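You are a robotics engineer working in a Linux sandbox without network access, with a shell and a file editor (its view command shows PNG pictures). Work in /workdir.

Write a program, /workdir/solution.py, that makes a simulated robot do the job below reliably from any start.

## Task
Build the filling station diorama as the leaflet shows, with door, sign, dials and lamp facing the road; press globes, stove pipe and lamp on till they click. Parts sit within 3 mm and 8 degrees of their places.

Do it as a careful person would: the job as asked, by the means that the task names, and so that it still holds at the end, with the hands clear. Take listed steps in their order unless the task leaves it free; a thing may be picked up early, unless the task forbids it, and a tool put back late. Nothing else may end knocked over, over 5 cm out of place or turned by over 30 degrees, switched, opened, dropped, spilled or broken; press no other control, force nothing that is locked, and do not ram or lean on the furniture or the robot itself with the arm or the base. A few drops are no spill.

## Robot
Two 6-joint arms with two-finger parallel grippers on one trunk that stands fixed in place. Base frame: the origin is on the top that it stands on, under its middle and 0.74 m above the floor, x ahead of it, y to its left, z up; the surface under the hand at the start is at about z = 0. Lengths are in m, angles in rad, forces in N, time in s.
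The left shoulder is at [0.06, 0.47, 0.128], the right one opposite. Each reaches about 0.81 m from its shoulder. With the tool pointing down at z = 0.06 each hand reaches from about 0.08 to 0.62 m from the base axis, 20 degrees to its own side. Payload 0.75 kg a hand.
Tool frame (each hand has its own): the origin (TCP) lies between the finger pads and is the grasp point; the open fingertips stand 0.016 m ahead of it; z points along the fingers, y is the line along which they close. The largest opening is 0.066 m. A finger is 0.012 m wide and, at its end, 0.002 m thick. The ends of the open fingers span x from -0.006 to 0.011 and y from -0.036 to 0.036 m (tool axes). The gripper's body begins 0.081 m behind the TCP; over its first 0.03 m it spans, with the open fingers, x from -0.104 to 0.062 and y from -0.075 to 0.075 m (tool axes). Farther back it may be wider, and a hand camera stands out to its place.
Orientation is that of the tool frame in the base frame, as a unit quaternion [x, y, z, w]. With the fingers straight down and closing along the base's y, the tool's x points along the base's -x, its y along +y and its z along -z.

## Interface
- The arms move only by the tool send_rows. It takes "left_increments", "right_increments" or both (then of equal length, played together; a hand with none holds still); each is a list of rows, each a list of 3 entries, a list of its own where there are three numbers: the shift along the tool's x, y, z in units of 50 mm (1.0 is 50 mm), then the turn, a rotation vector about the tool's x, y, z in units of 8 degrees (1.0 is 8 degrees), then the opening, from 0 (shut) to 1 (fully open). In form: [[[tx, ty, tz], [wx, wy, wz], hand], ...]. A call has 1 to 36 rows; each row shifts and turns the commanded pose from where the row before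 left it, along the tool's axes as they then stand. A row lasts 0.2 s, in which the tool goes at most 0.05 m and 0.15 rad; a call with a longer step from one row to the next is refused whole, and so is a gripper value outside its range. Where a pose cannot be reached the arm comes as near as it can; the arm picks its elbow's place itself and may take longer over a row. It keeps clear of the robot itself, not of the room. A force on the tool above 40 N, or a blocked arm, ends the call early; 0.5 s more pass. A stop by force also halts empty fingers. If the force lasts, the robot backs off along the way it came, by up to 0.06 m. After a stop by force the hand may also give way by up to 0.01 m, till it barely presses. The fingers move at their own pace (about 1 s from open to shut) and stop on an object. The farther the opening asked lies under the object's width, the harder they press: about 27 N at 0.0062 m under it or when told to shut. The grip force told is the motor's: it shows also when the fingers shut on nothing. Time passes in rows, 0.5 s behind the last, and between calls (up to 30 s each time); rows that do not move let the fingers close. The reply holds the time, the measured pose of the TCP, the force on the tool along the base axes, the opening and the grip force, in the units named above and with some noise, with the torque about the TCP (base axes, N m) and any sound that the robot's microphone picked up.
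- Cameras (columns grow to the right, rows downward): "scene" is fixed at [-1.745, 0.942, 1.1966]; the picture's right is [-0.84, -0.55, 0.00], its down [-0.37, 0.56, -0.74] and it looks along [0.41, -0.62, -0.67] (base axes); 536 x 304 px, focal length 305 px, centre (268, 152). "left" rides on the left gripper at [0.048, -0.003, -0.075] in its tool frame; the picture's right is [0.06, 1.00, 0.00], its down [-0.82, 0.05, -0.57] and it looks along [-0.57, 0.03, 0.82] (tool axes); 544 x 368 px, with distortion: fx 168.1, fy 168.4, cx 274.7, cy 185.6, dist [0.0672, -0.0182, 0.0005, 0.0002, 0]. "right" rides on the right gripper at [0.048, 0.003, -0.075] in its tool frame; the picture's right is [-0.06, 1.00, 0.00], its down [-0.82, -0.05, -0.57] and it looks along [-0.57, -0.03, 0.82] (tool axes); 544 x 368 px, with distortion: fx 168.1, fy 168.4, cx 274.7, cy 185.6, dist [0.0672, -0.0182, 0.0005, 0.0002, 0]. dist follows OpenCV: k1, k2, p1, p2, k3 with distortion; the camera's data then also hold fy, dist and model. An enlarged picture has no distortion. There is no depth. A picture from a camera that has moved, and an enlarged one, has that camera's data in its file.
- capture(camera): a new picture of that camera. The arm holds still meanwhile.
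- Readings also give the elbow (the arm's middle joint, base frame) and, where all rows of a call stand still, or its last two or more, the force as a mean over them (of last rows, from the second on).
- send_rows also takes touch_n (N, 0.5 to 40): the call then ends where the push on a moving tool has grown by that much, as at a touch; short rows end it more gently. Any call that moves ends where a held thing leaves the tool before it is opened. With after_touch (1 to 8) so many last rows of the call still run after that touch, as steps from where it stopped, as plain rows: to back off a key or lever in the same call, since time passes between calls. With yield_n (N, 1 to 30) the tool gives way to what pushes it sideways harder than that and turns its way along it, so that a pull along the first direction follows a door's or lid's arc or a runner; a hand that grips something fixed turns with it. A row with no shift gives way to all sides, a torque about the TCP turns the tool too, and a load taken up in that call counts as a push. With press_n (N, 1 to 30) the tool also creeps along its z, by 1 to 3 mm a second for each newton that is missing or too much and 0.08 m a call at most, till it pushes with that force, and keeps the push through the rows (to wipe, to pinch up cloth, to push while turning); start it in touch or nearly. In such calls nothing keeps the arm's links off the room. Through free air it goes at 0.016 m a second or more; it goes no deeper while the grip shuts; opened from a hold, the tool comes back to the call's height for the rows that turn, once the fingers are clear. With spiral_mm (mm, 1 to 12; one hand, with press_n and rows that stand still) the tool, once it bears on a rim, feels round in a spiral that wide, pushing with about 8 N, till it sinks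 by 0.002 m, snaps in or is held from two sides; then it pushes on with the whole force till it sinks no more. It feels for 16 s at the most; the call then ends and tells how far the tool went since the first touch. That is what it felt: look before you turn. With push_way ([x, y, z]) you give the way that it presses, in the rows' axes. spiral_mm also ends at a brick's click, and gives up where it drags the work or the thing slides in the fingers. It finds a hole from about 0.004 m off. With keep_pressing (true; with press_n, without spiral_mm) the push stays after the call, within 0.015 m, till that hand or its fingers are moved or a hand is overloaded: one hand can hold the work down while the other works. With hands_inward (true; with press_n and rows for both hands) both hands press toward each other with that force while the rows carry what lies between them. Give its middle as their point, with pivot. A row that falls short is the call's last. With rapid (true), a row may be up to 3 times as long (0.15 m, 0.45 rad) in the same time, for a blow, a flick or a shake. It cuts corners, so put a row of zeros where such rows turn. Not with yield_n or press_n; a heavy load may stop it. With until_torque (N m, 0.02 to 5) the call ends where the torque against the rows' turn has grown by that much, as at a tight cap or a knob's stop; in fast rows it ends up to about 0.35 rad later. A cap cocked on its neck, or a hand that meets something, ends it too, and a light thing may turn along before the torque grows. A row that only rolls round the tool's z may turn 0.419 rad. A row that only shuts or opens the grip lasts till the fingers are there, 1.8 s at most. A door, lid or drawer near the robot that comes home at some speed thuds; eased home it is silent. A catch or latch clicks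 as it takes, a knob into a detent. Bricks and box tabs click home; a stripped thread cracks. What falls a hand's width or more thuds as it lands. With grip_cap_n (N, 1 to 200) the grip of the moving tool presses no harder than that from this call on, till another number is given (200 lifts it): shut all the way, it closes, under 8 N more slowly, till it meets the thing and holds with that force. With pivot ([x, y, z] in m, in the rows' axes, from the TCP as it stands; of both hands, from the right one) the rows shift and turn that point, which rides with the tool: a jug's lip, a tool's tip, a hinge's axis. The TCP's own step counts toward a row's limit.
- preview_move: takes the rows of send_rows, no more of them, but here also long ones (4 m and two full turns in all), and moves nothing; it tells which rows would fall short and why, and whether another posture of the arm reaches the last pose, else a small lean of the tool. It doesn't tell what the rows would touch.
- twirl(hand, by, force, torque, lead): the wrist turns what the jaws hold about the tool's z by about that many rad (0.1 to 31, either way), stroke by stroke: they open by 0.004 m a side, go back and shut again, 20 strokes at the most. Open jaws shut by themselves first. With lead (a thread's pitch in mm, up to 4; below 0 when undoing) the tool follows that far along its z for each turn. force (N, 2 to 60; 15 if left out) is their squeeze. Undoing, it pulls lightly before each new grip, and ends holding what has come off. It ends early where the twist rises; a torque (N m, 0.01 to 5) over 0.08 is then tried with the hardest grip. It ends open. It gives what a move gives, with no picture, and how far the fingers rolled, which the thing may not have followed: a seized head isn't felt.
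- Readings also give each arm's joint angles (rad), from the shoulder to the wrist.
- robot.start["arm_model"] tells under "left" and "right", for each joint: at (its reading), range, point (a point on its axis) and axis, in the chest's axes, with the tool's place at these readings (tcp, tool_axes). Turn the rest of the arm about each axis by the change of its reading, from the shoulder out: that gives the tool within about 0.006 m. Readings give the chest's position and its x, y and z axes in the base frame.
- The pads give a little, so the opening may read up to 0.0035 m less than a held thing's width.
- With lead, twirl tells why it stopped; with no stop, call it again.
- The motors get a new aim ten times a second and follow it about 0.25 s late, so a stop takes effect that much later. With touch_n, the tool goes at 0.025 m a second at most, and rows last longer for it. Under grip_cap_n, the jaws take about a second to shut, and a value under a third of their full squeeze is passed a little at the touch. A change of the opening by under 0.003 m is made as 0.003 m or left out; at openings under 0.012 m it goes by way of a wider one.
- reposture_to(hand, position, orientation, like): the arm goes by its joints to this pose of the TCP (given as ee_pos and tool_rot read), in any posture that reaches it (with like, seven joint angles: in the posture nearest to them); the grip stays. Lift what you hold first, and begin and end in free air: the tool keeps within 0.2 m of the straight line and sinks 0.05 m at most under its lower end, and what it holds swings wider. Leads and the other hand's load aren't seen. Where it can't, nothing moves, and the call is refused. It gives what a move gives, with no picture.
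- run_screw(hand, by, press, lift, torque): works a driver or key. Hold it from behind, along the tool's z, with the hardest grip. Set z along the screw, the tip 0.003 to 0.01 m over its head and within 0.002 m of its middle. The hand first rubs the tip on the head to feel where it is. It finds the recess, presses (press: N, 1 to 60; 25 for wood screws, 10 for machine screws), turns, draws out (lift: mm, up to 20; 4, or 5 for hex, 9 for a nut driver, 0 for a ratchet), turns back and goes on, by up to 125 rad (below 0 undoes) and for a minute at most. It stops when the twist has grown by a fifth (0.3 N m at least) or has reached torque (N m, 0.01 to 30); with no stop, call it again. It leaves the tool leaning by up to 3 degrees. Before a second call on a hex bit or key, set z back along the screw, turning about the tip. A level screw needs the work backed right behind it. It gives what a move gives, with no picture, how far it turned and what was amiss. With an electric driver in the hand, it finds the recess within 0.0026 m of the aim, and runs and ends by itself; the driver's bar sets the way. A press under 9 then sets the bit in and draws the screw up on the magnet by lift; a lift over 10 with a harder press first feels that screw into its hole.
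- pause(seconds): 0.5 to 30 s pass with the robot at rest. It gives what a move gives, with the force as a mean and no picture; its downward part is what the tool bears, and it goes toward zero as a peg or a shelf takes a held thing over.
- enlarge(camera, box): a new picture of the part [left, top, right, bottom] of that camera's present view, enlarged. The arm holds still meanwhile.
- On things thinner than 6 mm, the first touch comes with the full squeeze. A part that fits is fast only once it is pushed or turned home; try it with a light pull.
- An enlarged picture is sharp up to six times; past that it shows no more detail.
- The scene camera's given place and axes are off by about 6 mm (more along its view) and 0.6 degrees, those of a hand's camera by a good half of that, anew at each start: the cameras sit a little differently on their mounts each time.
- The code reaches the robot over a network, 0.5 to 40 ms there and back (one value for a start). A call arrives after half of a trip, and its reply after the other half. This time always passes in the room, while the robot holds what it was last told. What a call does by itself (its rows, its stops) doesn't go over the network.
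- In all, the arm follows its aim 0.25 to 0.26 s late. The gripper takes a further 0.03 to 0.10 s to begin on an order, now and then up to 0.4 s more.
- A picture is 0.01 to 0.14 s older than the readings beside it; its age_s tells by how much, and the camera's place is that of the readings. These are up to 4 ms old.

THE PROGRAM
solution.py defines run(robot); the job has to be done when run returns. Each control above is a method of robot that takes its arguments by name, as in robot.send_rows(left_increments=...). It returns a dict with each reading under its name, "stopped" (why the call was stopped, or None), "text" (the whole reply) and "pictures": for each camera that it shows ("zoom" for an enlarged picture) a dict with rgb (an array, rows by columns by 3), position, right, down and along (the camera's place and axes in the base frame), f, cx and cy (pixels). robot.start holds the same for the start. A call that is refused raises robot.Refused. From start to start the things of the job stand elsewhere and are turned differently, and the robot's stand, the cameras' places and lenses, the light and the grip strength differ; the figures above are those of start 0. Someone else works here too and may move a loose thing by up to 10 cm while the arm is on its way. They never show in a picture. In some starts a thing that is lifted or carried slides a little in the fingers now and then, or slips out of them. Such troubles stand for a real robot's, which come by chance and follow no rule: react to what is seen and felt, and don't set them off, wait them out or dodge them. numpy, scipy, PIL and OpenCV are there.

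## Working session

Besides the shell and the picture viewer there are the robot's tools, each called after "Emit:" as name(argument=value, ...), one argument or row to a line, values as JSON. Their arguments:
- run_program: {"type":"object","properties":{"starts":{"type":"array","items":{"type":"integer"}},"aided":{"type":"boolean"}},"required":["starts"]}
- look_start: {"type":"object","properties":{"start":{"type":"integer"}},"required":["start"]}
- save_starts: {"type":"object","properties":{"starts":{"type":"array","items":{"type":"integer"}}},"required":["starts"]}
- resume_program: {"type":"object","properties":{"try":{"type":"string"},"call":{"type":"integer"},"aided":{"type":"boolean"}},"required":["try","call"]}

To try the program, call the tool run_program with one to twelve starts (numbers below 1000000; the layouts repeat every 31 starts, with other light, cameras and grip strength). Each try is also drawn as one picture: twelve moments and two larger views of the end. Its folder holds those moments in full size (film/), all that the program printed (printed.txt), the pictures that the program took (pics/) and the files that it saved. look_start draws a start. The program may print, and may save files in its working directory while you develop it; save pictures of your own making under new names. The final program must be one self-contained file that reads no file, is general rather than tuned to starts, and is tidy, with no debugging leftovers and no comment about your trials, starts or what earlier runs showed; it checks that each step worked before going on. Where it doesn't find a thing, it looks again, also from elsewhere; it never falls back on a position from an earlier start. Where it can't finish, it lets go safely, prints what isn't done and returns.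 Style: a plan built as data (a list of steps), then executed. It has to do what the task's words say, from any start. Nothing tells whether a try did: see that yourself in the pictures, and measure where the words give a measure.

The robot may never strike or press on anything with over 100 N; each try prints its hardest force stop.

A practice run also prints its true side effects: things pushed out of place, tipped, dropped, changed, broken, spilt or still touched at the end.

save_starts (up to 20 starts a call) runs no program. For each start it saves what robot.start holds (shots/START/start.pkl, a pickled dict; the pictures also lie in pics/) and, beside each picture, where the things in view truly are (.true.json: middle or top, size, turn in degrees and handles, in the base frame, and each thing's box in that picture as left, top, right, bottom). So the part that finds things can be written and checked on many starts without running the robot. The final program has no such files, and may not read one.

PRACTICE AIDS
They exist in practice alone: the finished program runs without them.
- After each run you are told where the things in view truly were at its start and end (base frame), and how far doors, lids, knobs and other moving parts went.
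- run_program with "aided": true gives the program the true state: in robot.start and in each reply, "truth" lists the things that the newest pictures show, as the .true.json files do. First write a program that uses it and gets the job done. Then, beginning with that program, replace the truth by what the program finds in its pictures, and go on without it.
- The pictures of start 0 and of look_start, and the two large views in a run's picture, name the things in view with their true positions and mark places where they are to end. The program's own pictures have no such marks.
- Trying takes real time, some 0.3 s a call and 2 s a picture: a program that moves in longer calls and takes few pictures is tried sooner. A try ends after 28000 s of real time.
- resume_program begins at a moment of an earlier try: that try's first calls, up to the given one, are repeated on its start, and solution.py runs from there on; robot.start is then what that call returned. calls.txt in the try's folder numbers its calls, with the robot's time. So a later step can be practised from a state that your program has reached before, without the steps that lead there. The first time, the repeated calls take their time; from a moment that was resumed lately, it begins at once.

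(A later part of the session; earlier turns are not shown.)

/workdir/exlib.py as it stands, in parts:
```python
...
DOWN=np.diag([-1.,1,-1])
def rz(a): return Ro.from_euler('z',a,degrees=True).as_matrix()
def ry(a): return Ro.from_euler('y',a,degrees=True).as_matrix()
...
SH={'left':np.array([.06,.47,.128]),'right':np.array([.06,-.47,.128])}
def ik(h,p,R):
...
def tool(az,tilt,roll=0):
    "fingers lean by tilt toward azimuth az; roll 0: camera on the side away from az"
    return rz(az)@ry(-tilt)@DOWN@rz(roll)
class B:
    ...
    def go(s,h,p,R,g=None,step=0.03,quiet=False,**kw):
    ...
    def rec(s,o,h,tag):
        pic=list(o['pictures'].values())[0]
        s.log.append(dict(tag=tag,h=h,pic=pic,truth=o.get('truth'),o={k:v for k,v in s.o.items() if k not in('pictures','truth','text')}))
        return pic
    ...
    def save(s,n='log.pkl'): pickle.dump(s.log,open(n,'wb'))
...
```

View /workdir/v/b.png

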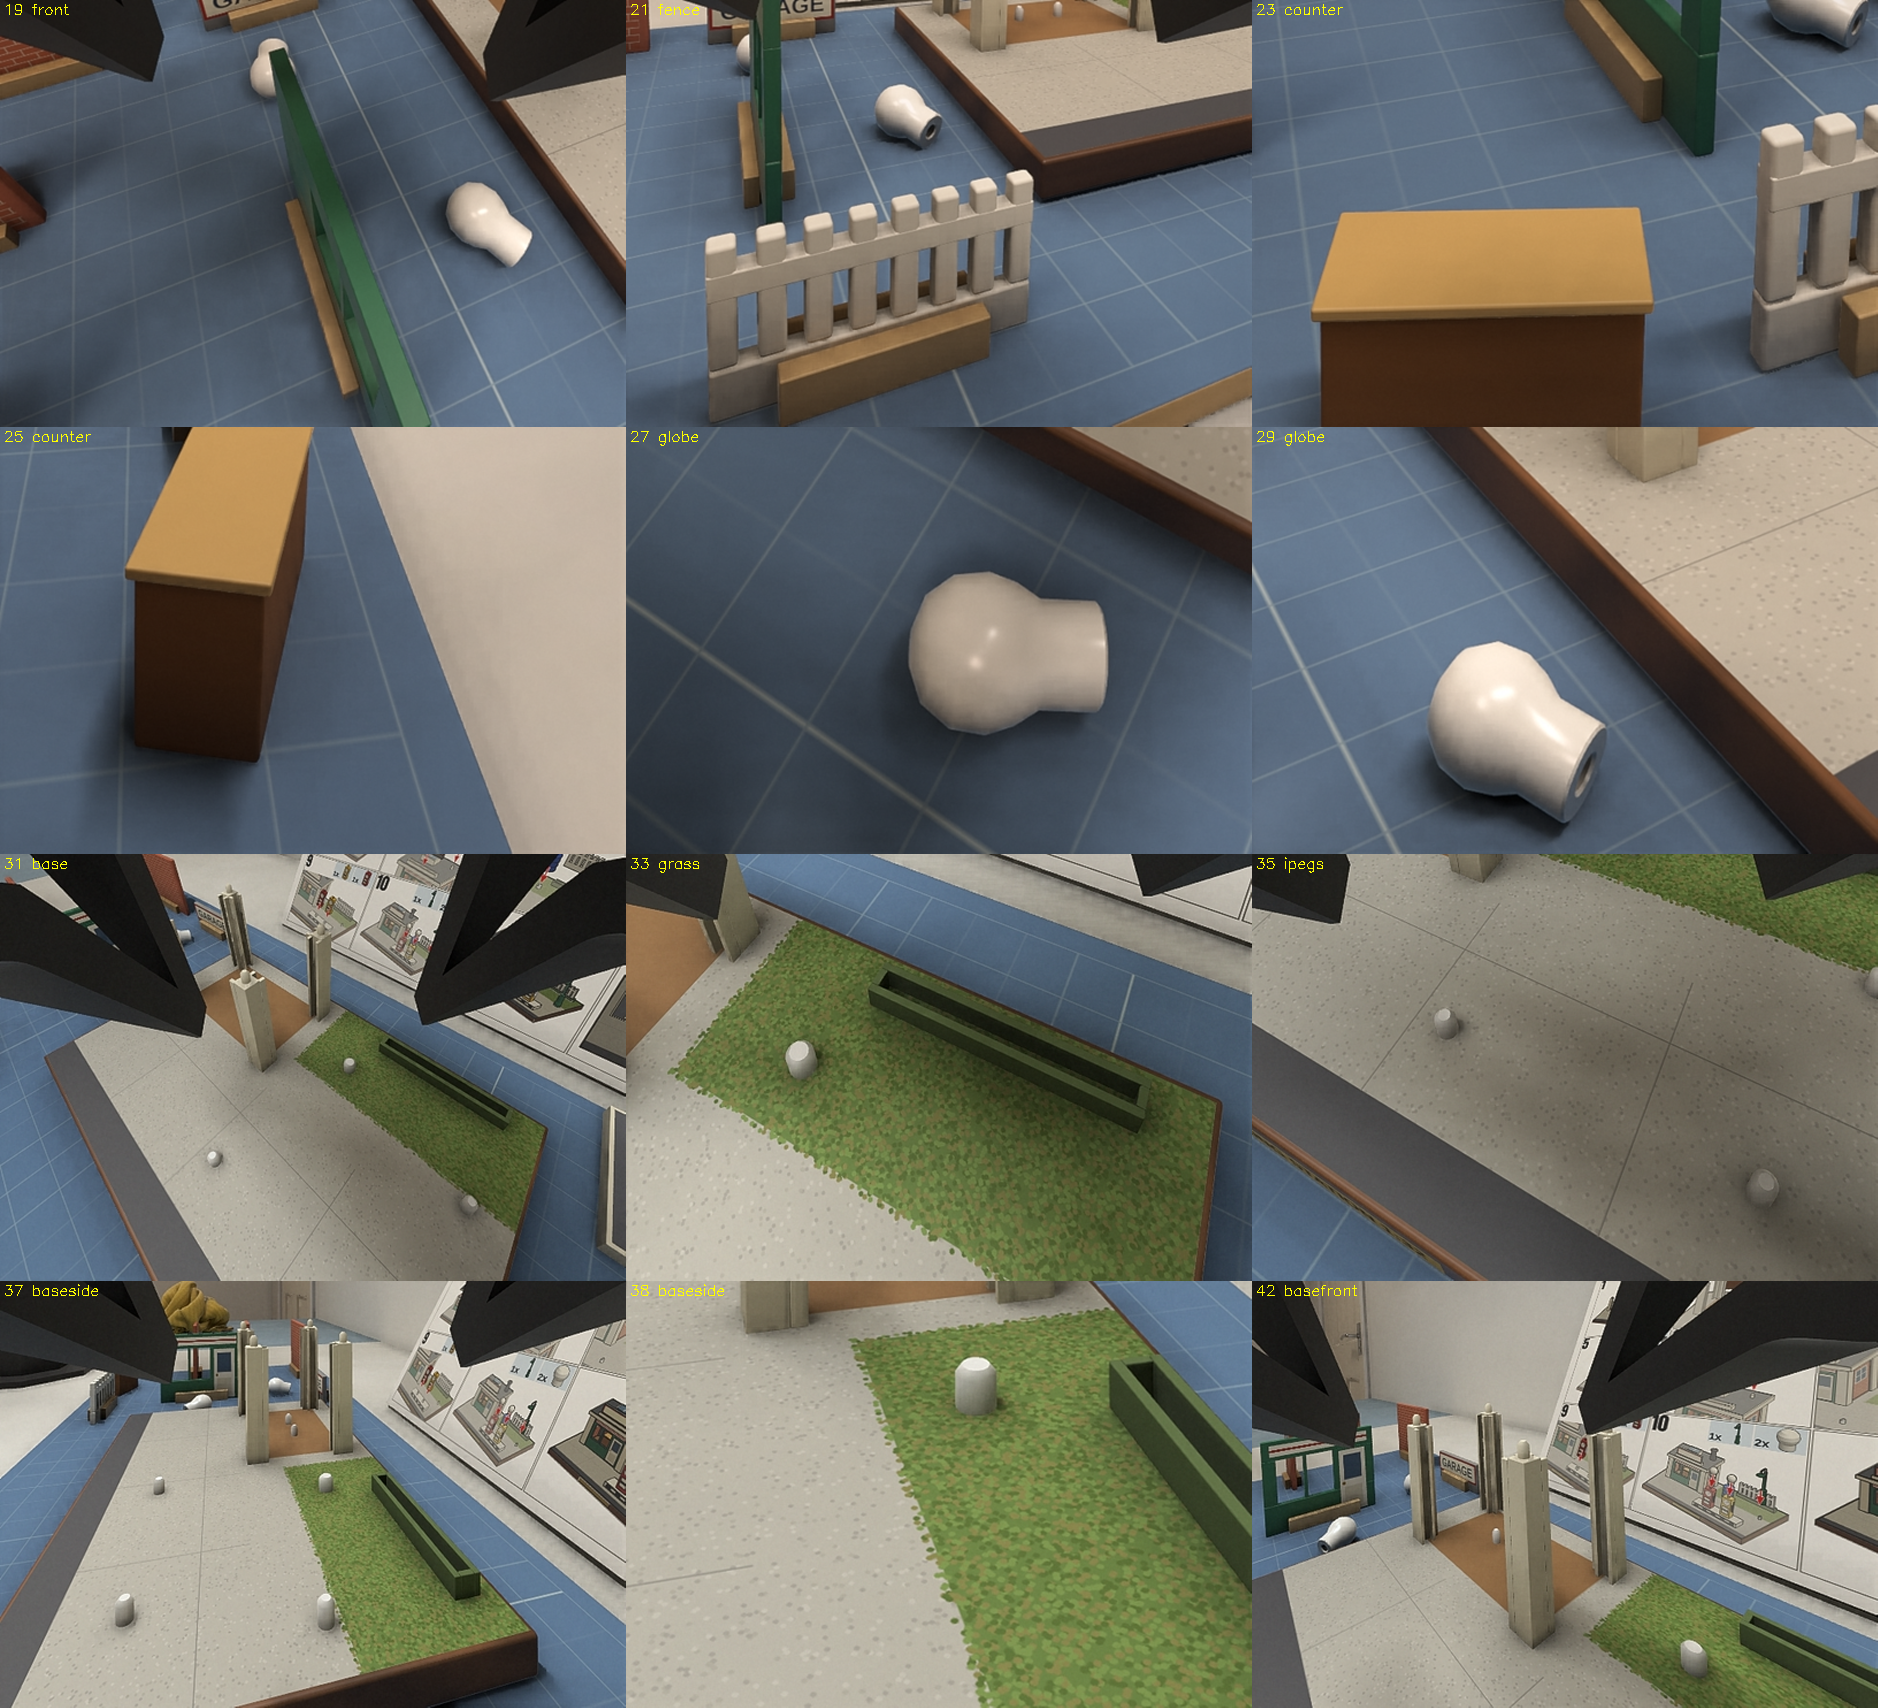

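View /workdir/v/a.png

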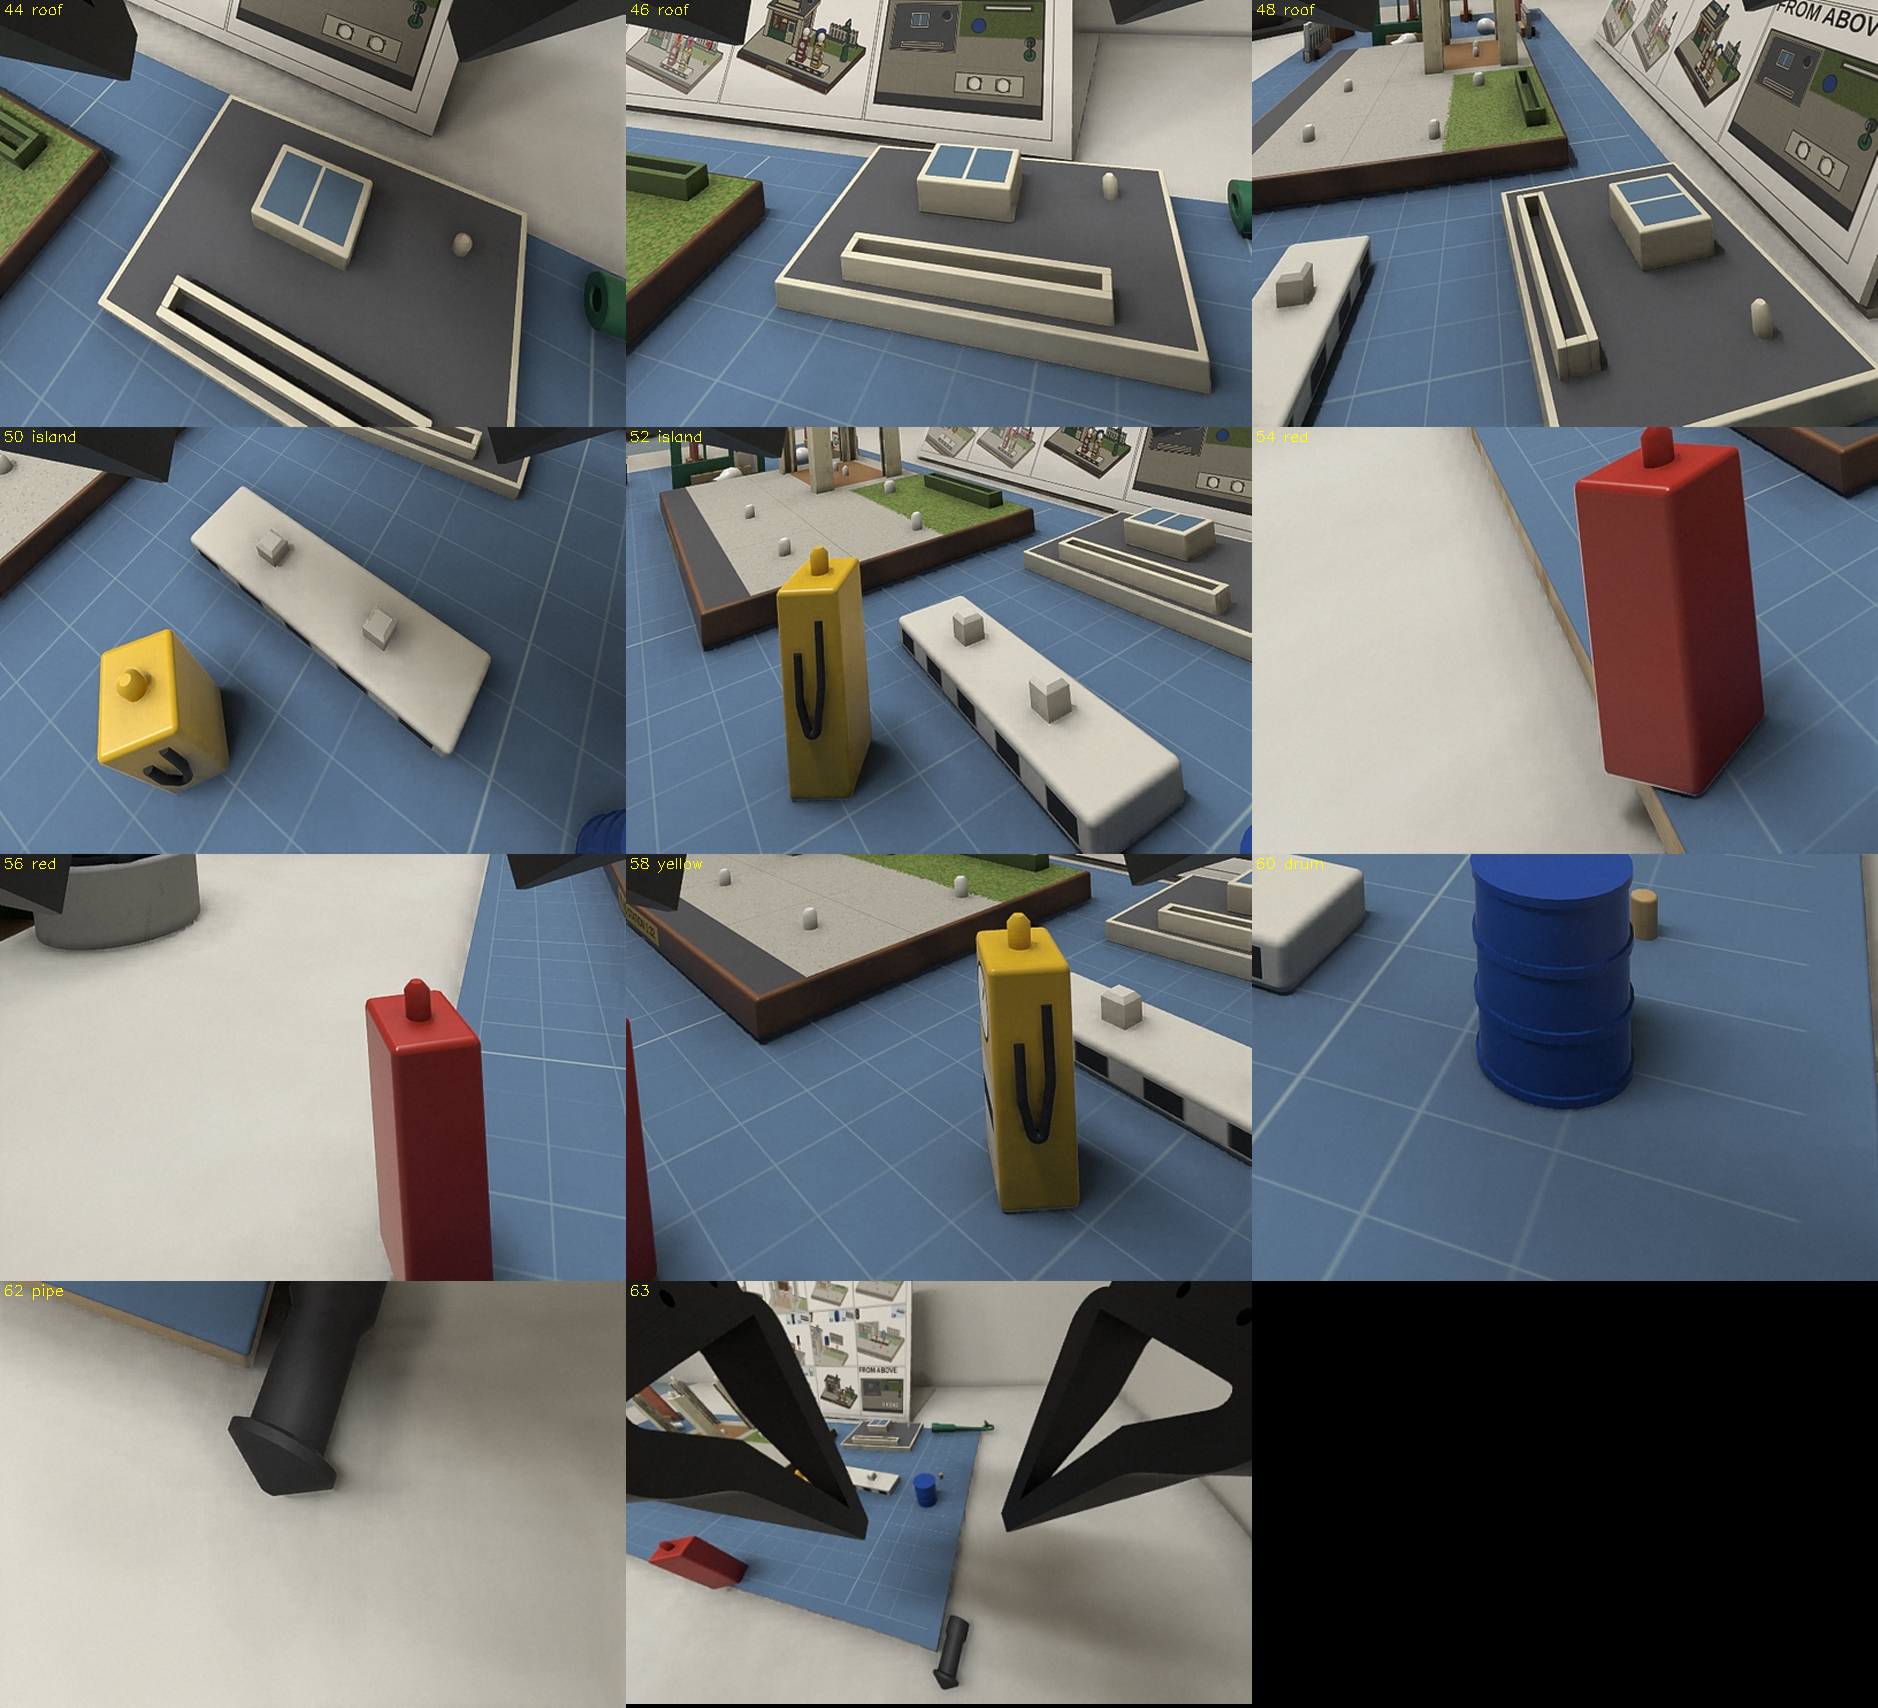

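```bash
cd /workdir; cat >> exlib.py <<'E'
def fk(h,q):
    d=np.degrees(q)
    R=rz(d[0])@ry(d[1]); p=SH[h]+R@[.05955,0,.3]
    R=R@ry(d[2]); p=p+R@[0,0,.3]
    R=R@rz(d[3])@ry(d[4])@rz(d[5])
    return p+R@[0,0,.2],R
E
cp exlib.py solution.py; cat >> solution.py <<'E'
def run(robot):
    b=B(robot)
    b.go('left',[0.25,0.35,0.25],DOWN)
    h='right'
    R=tool(55,20); p=np.array([0.37,-0.09,0.125])
    b.go(h,p+[0,0,0.05],R)
    b.go(h,p,R)
    q0=ik(h,p,R); print(q0, fk(h,q0)[0])
    def shot(tag,q):
        b.o=robot.enlarge(camera=h,box=[102,0,442,230]) if tag!='w' else robot.capture(camera=h)
        o=b.o
        if h+'_ee_pos' not in o: b.o=keep[0]
        b.rec(o,h,tag); b.log[-1]['q']=q.copy()
    keep=[b.o]
    shot('w',q0)
    for j,st in enumerate([0.003,0.003,0.004,0.01,0.01,0.01]):
        q=q0.copy()
        for d in [1]*5+[-1]*10+[1]*5:
            q[j]+=d*st
            b.go(h,*fk(h,q),quiet=True); keep[0]=b.o
            shot('j%d'%j,q)
    b.save()
E
```

```text
(no output)
```

Emit:
run_program(
  starts=[17],
)

```text
start 17: the program ran to its end; ended at 99 s after 244 calls; force stops 0; side effects: none; picture: runs/008_start17/film.png
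truly, at the start (base frame, m): shop counter middle [0.248, 0.279, 0.024], turned -108.0 degrees; brick back wall middle [0.477, 0.311, 0.047], turned -90.0 degrees; brick side wall middle [0.405, 0.336, 0.047], turned -90.0 degrees; brick side wall middle [0.333, 0.336, 0.047], turned -90.0 degrees; shop front middle [0.345, 0.216, 0.047], turned 0.0 degrees; flat roof middle [0.473, -0.238, 0.02], turned -87.0 degrees; garage sign middle [0.477, 0.201, 0.024], turned -90.0 degrees; pump island middle [0.36, -0.254, 0.019], turned 86.0 degrees; red petrol pump middle [0.222, -0.204, 0.04], turned 117.0 degrees; yellow petrol pump middle [0.307, -0.242, 0.04], turned -128.0 degrees; oil drum middle [0.344, -0.354, 0.025], turned 160.0 degrees; picket fence middle [0.247, 0.196, 0.029], turned -90.0 degrees; stove pipe middle [0.218, -0.409, 0.008], turned -96.0 degrees; pump globe middle [0.433, 0.212, 0.018], turned -105.0 degrees; pump globe middle [0.343, 0.16, 0.018], turned 121.0 degrees; diorama base middle [0.375, -0.009, 0.059], turned -90.0 degrees
truly, at the end (base frame, m): shop counter middle [0.248, 0.279, 0.024], turned -108.0 degrees; brick back wall middle [0.477, 0.311, 0.047], turned -90.0 degrees; brick side wall middle [0.405, 0.336, 0.047], turned -90.0 degrees; brick side wall middle [0.333, 0.336, 0.047], turned -90.0 degrees; shop front middle [0.345, 0.216, 0.047], turned 0.0 degrees; flat roof middle [0.473, -0.238, 0.02], turned -87.0 degrees; garage sign middle [0.477, 0.201, 0.024], turned -90.0 degrees; pump island middle [0.36, -0.254, 0.019], turned 86.0 degrees; red petrol pump middle [0.222, -0.204, 0.04], turned 117.0 degrees; yellow petrol pump middle [0.307, -0.242, 0.04], turned -128.0 degrees; oil drum middle [0.344, -0.354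, 0.025], turned 160.0 degrees; picket fence middle [0.247, 0.196, 0.029], turned -90.0 degrees; pump globe middle [0.433, 0.212, 0.018], turned -105.0 degrees; pump globe middle [0.343, 0.16, 0.018], turned 121.0 degrees; diorama base middle [0.375, -0.009, 0.059], turned -90.0 degrees; blue project board middle [0.365, -0.009, 0.01], turned -90.0 degrees
left cmd [0.25 0.35 0.25] err [ 0.4 -1.   0.2] [-0.57 -0.11  0.11] None [6.0, -4.8, 4.1]
right cmd [ 0.37  -0.09   0.175] err [-1.3 -0.6  6.1] [ 0.18 -0.17  0.05] None [0.4, 0.4, 4.2]
right cmd [ 0.37  -0.09   0.125] err [0.6 0.9 5.7] [ 0.09 -0.19 -0.12] None [0.1, 0.9, 3.6]
[ 0.8746  0.264   1.6085  0.0366  0.9216 -0.1023] [ 0.37  -0.09   0.125]
```

```bash
cd /workdir; cat > an1.py <<'E'
from exlib import *
import glob
L=pickle.load(open(sorted(glob.glob('runs/008*'))[0]+'/log.pkl','rb'))
h='right'
for l in L:
    o=l['o']; R=Ro.from_quat(o[h+'_tool_rot']).as_matrix()
    q=ik(h,o[h+'_ee_pos'],R)
    print(l['tag'],np.round((l['q']-L[0]['q'])*1000).astype(int),np.round((q-L[0]['q'])*1000,1),o[h+'_wrist_force'])
E
python3 an1.py | tr -s ' '
```

```text
w [0 0 0 0 0 0] [ 1.3 -3.9 -13.3 -3.6 13.7 5.2] [0.1, 0.9, 3.6]
j0 [3 0 0 0 0 0] [ 3.4 -3.2 -9.7 -4.2 9.1 6.5] [1.4, 1.0, 4.3]
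j0 [6 0 0 0 0 0] [ 5. -3.3 -7.9 -4.4 7.4 6.3] [1.3, 1.9, 3.9]
j0 [9 0 0 0 0 0] [10. -2.8 -7.7 -5.6 6.6 7.3] [-1.7, -1.6, 2.7]
j0 [12 0 0 0 0 0] [10.6 -2.4 -8.4 -4.5 8.9 5.6] [1.0, 0.3, 2.9]
j0 [15 0 0 0 0 0] [13.4 -2.6 0.7 -4.6 0.1 3.7] [4.1, 4.4, 2.4]
j0 [12 0 0 0 0 0] [14. -2.7 1.2 -4.2 -0.5 1.4] [0.9, 1.7, 2.3]
j0 [9 0 0 0 0 0] [11.8 -3.3 2.6 1.3 -2.6 -3.5] [-1.0, 0.0, 0.2]
j0 [6 0 0 0 0 0] [ 7.1 -2.6 2. 5. -1.5 -2.5] [-1.7, -2.3, -0.7]
j0 [3 0 0 0 0 0] [ 3.7 -2.5 1.6 4.7 1.3 -4. ] [-2.7, -3.0, -1.1]
j0 [0 0 0 0 0 0] [ 2. -2.5 1.8 7.1 0.6 -4.1] [-3.2, -2.6, 0.6]
j0 [-3 0 0 0 0 0] [-1.5 -1.8 0.6 5.3 1.9 -2.2] [-3.1, -1.4, 0.3]
j0 [-6 0 0 0 0 0] [-5.4 -2.1 0.7 7. 2.2 -6.8] [-0.2, -0.5, 1.5]
j0 [-9 0 0 0 0 0] [-8.4 -1.1 -0.8 5. 3.3 -4.3] [-0.2, -0.9, 1.7]
j0 [-12 0 0 0 0 0] [-10.3 -1.1 0.4 5.5 2.1 -4.6] [0.7, 1.3, 2.5]
j0 [-15 0 0 0 0 0] [-15.6 -2. 1.8 6.2 0.1 -7.6] [-0.3, -0.2, 1.6]
j0 [-12 0 0 0 0 0] [-16. -1.3 0.6 6.3 2.3 -3.6] [0.5, 0.5, 0.6]
j0 [-9 0 0 0 0 0] [-13.4 -2. 1.8 5.3 0. -5. ] [-2.2, -2.9, -0.7]
j0 [-6 0 0 0 0 0] [-11. -1.6 1.8 4.3 -0.6 -2.2] [0.0, 0.0, 1.0]
j0 [-3 0 0 0 0 0] [-8.8 -3.2 4.2 4. -1.5 -2.6] [1.3, 0.0, 0.8]
j0 [0 0 0 0 0 0] [-6.4 -2.2 1.7 4.8 1.9 -5. ] [0.6, -0.1, 0.3]
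j1 [0 3 0 0 0 0] [-3.4 -1. 0.3 0.8 7.5 -1. ] [-5.7, -7.7, -1.9]
j1 [0 6 0 0 0 0] [-3.7 -1.4 1.5 3.5 5.7 -3.5] [-1.0, -2.4, 1.4]
j1 [0 9 0 0 0 0] [-3.6 -0.7 0.5 3.4 6.1 -3.3] [-2.5, -3.0, 2.2]
j1 [ 0 12 0 0 0 0] [-0.6 2.3 2.3 -3.2 0.7 2.6] [-1.3, -1.7, 1.9]
j1 [ 0 15 0 0 0 0] [-0.8 9.8 0.3 0.5 2.8 1.6] [-4.8, -7.3, -0.3]
j1 [ 0 12 0 0 0 0] [-0.8 9.9 0.5 0.5 2.5 1.6] [-2.7, -1.8, -0.7]
j1 [0 9 0 0 0 0] [-0.8 9.9 0.5 0.5 2.5 1.6] [-3.6, -3.9, -2.0]
j1 [0 6 0 0 0 0] [-1.8 9.8 1.3 2.8 5.6 -0.5] [-2.6, -3.6, -3.6]
j1 [0 3 0 0 0 0] [ 0.9 9.6 1.8 -3. 2.3 7.6] [3.7, 3.6, 0.7]
j1 [0 0 0 0 0 0] [ 0.5 9.5 1.8 -1.4 4.1 3.8] [-0.9, -0.9, -3.0]
j1 [ 0 -3 0 0 0 0] [-0.1 9.7 1.2 0.2 2. 2.4] [6.4, 7.1, 1.0]
j1 [ 0 -6 0 0 0 0] [ 0.7 8.9 2.1 -1.4 -0.1 5.7] [5.5, 6.9, -3.3]
j1 [ 0 -9 0 0 0 0] [ 1.3 8.5 2.4 -3.2 2.8 8.1] [2.9, 3.8, -5.1]
j1 [ 0 -12 0 0 0 0] [ 0.8 7.4 0.5 -2.2 7.7 7.3] [2.4, 4.9, -4.0]
j1 [ 0 -15 0 0 0 0] [ 0.9 2.1 0.7 -3.1 -0. 6.8] [6.5, 7.4, -1.6]
j1 [ 0 -12 0 0 0 0] [ 0.9 1.9 0.3 -3.1 0.6 6.8] [7.4, 8.8, -1.0]
j1 [ 0 -9 0 0 0 0] [ 1.4 2.1 -0.6 -5.6 2. 8.5] [3.6, 4.3, -2.8]
j1 [ 0 -6 0 0 0 0] [ 1.4 2. -0.8 -5.6 2.3 8.5] [1.2, 2.2, -0.2]
j1 [ 0 -3 0 0 0 0] [ 1.4 1.3 -2.1 -6.1 8.8 8.8] [-3.9, -5.2, -3.1]
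j1 [0 0 0 0 0 0] [ 1.5 1.4 -2.7 -6.2 9.2 9. ] [-3.4, -4.3, 0.3]
j2 [0 0 4 0 0 0] [ 1.2 2.7 -4.2 -4.7 6.9 8. ] [3.9, 3.6, 3.2]
j2 [0 0 8 0 0 0] [ 1.1 1.2 5.3 -4.4 -1.1 7.6] [4.3, 4.4, 2.6]
j2 [ 0 0 12 0 0 0] [ 1.4 1.8 8. -8.4 3.7 8.9] [-0.6, -1.2, -1.3]
j2 [ 0 0 16 0 0 0] [ 1.2 1.6 8.6 -8.4 3.3 8.7] [1.8, 1.7, 2.4]
j2 [ 0 0 20 0 0 0] [ 2.3 1. 12.6 -6.3 5.2 10.5] [-1.5, -1.4, 0.9]
j2 [ 0 0 16 0 0 0] [ 1.2 1.5 12. -2.6 6.4 7.8] [-2.5, -2.3, 0.6]
j2 [ 0 0 12 0 0 0] [ 0.5 1.6 8. -2.4 10.3 7.1] [-6.4, -6.8, -2.8]
j2 [0 0 8 0 0 0] [0.7 2. 7.5 1.5 7.3 3.6] [-2.4, -2.4, 1.2]
j2 [0 0 4 0 0 0] [0.6 1.9 7.4 1.9 2.7 4.1] [-0.8, -1.1, 0.3]
j2 [0 0 0 0 0 0] [1.4 2.4 2.5 0.5 5.2 5.7] [-5.8, -5.7, -2.8]
j2 [ 0 0 -4 0 0 0] [ 1.3 1.6 3. -0.1 3.9 4. ] [-2.3, -3.8, -1.4]
j2 [ 0 0 -8 0 0 0] [ 1.7 1.9 0.2 -1.2 4.6 5. ] [-3.5, -4.3, -2.1]
j2 [ 0 0 -12 0 0 0] [ 1.1 2.7 -7.5 -0.8 6.6 5.2] [-2.1, -1.8, -1.5]
j2 [ 0 0 -16 0 0 0] [ 1.3 2. -9.1 -2.8 5.3 6.4] [-4.6, -4.7, -3.6]
j2 [ 0 0 -20 0 0 0] [ 0.4 2. -15.6 -2.4 5.5 2.7] [-4.0, -6.9, -3.2]
j2 [ 0 0 -16 0 0 0] [ 0.4 2.2 -16.7 -2.5 6.3 2.7] [-1.8, -1.9, -0.5]
j2 [ 0 0 -12 0 0 0] [ -0. 2.4 -15.2 -1.2 1.9 3.4] [2.6, 3.4, 1.8]
j2 [ 0 0 -8 0 0 0] [ 0.7 1. -9.9 -3.7 -1.3 5.1] [4.0, 4.3, 1.9]
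j2 [ 0 0 -4 0 0 0] [ 1.4 0.7 -4.9 -7.8 -2.5 8.6] [0.9, 0.0, 0.2]
j2 [0 0 0 0 0 0] [ 1.4 2.2 -5.4 -8.3 0.9 8.9] [3.4, 3.4, 2.0]
j3 [ 0 0 0 10 0 0] [ 1.1 2.2 -4. 5.2 -0.4 2.3] [2.1, 2.3, 1.0]
j3 [ 0 0 0 20 0 0] [ 0.2 3.2 -6.4 17.5 3.7 -4.2] [1.3, 1.6, -0.4]
j3 [ 0 0 0 30 0 0] [ 0.2 2. -4.3 21.2 1.1 -1.5] [2.3, 1.7, 1.5]
j3 [ 0 0 0 40 0 0] [-0.1 2.5 -4.5 38.1 2.7 4.1] [2.6, 5.0, 2.0]
j3 [ 0 0 0 50 0 0] [-1.7 2. -3.5 48. 6. -1. ] [0.0, -0.7, -1.8]
j3 [ 0 0 0 40 0 0] [-0.3 1.9 -3. 39.5 3.9 1.4] [1.6, 1.7, 2.5]
j3 [ 0 0 0 30 0 0] [-0. 2.4 -3.5 26.1 3.8 7.9] [-0.8, -2.0, -0.6]
j3 [ 0 0 0 20 0 0] [-0.5 1.3 0.7 26.5 -2.6 -2.2] [3.2, 4.3, 2.7]
j3 [ 0 0 0 10 0 0] [-0.1 2.2 -1.7 9.7 2.2 4.5] [-1.1, -1.3, -0.2]
j3 [0 0 0 0 0 0] [-1.3 2.2 -1.2 3.8 6.7 -3. ] [-1.8, -2.2, -1.4]
j3 [ 0 0 0 -10 0 0] [ 0.1 1.8 -0.9 -8.1 4.1 1.1] [1.4, 1.0, 1.3]
j3 [ 0 0 0 -20 0 0] [ -0.1 2.9 -2.2 -16.4 5.9 -3.3] [0.5, 1.7, 1.8]
j3 [ 0 0 0 -30 0 0] [ -0.7 2.5 -1.8 -26.5 5. -2. ] [3.9, 5.1, 2.3]
j3 [ 0 0 0 -40 0 0] [ -0.9 0.8 1.3 -33.2 -0.5 -1.8] [3.4, 3.2, 2.3]
j3 [ 0 0 0 -50 0 0] [ -0.7 2.5 -0.9 -46.1 4.4 -0.2] [-3.6, -4.0, -1.6]
j3 [ 0 0 0 -40 0 0] [ -0.3 0.9 1.6 -43.9 -1.8 1. ] [3.9, 4.1, 2.5]
j3 [ 0 0 0 -30 0 0] [ -0.1 1.4 0.6 -37.2 2.8 0.8] [-1.0, -2.3, -1.6]
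j3 [ 0 0 0 -20 0 0] [ -0. 2.5 -1. -23.6 5.3 -2.7] [0.0, -1.1, 1.3]
j3 [ 0 0 0 -10 0 0] [ -0.1 2.7 -1.2 -17.7 4.8 3.6] [0.0, -0.6, -0.1]
j3 [0 0 0 0 0 0] [ 0.8 2.4 -1. -5.4 4.9 1.6] [-0.7, -0.4, -0.7]
j4 [ 0 0 0 0 10 0] [ 0.9 2.1 -0.1 -5.4 4.4 1.6] [1.5, 1.5, 0.2]
j4 [ 0 0 0 0 20 0] [-0.2 2.1 0.2 -1. 13.4 1.4] [1.2, 1.5, 0.2]
j4 [ 0 0 0 0 30 0] [ 0.2 2.5 -0. 0.1 25.8 -0.3] [2.6, 2.3, 0.2]
j4 [ 0 0 0 0 40 0] [ 0.4 2.3 -0.8 -4.8 39.1 3.2] [1.9, 0.4, -0.5]
j4 [ 0 0 0 0 50 0] [-0.4 1.9 -0.2 -1.8 51.2 3.1] [-0.3, 0.1, -1.9]
j4 [ 0 0 0 0 40 0] [ 0.9 1.8 0.3 -4.4 45.1 2.8] [0.9, 0.6, 0.6]
j4 [ 0 0 0 0 30 0] [ 1.2 2.3 -0.6 -7.5 39.9 6.2] [-1.5, -1.3, 0.1]
j4 [ 0 0 0 0 20 0] [-1.7 1.9 0. 2.2 23.8 -3.2] [2.5, 3.9, 1.7]
j4 [ 0 0 0 0 10 0] [-1. 1.8 -0.4 -0.8 18.8 -1.2] [-1.4, -1.7, 0.8]
j4 [0 0 0 0 0 0] [-3. 1.8 -0.2 4.9 6.4 -7.1] [-0.4, 0.1, 1.1]
j4 [ 0 0 0 0 -10 0] [-1.7 1.6 -0.3 0.5 3.4 -4.6] [-1.6, -1.8, 0.0]
j4 [ 0 0 0 0 -20 0] [-2. 2.1 -0.3 3.3 -8.6 -7.4] [-1.7, -1.5, 0.4]
j4 [ 0 0 0 0 -30 0] [ -2.9 2.1 -0.1 5.1 -22.5 -8.6] [0.6, 0.2, 1.5]
j4 [ 0 0 0 0 -40 0] [ -2.6 2. -1. 2.1 -29.8 -0.7] [-0.7, -1.2, 1.0]
j4 [ 0 0 0 0 -50 0] [ -2.6 1.7 0.3 -2. -38.3 2.9] [-1.4, -1.9, 0.5]
j4 [ 0 0 0 0 -40 0] [ -2.4 1.9 0.5 -2.7 -40.9 2.5] [1.9, 0.5, -0.1]
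j4 [ 0 0 0 0 -30 0] [ -0.4 2.3 0. -5.8 -33.7 7. ] [1.1, 1.0, -0.4]
j4 [ 0 0 0 0 -20 0] [ -0.2 0.9 2.1 -0.3 -26.5 -3.4] [0.2, 0.9, -0.1]
j4 [ 0 0 0 0 -10 0] [ -1.2 1.4 1. 4.8 -16.3 -7.5] [1.4, 2.9, 1.0]
j4 [0 0 0 0 0 0] [ 0.1 1.7 2.7 -0.4 -4. 0.1] [-0.5, 0.0, -0.6]
j5 [ 0 0 0 0 0 10] [-0.3 2.1 0.6 -0.7 5.6 9.1] [-5.3, -5.9, -3.2]
j5 [ 0 0 0 0 0 20] [-0.5 1.4 1.5 -0.6 2.5 15.1] [1.6, 1.9, 1.9]
j5 [ 0 0 0 0 0 30] [-0.7 1.8 0.9 -0.1 1.9 23.8] [1.8, 2.3, 1.3]
j5 [ 0 0 0 0 0 40] [-0.7 1.7 0.8 -1.3 3.9 34.4] [-4.8, -4.5, -2.4]
j5 [ 0 0 0 0 0 50] [-0.7 2.8 -0.6 -0. 0.6 44.6] [2.2, 3.1, 1.8]
j5 [ 0 0 0 0 0 40] [-0.4 2.9 -0.7 0.8 0.7 40. ] [-3.5, -3.0, -1.2]
j5 [ 0 0 0 0 0 30] [-0.4 2.5 0. -1.4 -0.6 36.5] [3.0, 3.3, 2.4]
j5 [ 0 0 0 0 0 20] [-0.8 1.9 0.7 5.8 0.7 14.6] [-2.9, -3.2, -0.4]
j5 [ 0 0 0 0 0 10] [-0.1 2.4 0.1 -0.4 1.4 9.1] [-0.6, -0.1, -0.1]
j5 [0 0 0 0 0 0] [ 0.2 1.8 1.3 -2.1 -0.3 2.9] [1.8, 1.9, 1.3]
j5 [ 0 0 0 0 0 -10] [-0.5 1.2 1.2 1.3 4.3 -5.7] [-4.4, -4.8, -2.0]
j5 [ 0 0 0 0 0 -20] [ -1.1 1.9 -0.3 0.1 6. -10.1] [-3.4, -2.6, -2.2]
j5 [ 0 0 0 0 0 -30] [ -1.3 1.5 0.1 0.5 5. -26.9] [-1.0, -2.0, -0.5]
j5 [ 0 0 0 0 0 -40] [ -0.5 1.8 -0.7 -4.4 5.2 -28.4] [-1.4, -2.1, -0.5]
j5 [ 0 0 0 0 0 -50] [ -0.2 1.1 0.2 -5.2 3.9 -39.6] [-1.5, -1.5, -1.3]
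j5 [ 0 0 0 0 0 -40] [ -0.8 2.3 -1.2 0.5 4.6 -42.8] [1.1, 2.6, 1.9]
j5 [ 0 0 0 0 0 -30] [ -0.4 2.5 -1.6 -1.2 4.7 -34.3] [-2.0, -3.3, -0.9]
j5 [ 0 0 0 0 0 -20] [ -1. 1.7 -0.1 -1.5 3.1 -21.2] [0.1, -1.0, 0.3]
j5 [ 0 0 0 0 0 -10] [ -0.8 1.7 -0.2 -3.5 2.9 -11. ] [-0.3, -0.6, -0.3]
j5 [0 0 0 0 0 0] [-0.3 2.3 0.6 -3.8 -1. -3.2] [4.1, 5.7, 1.6]
```

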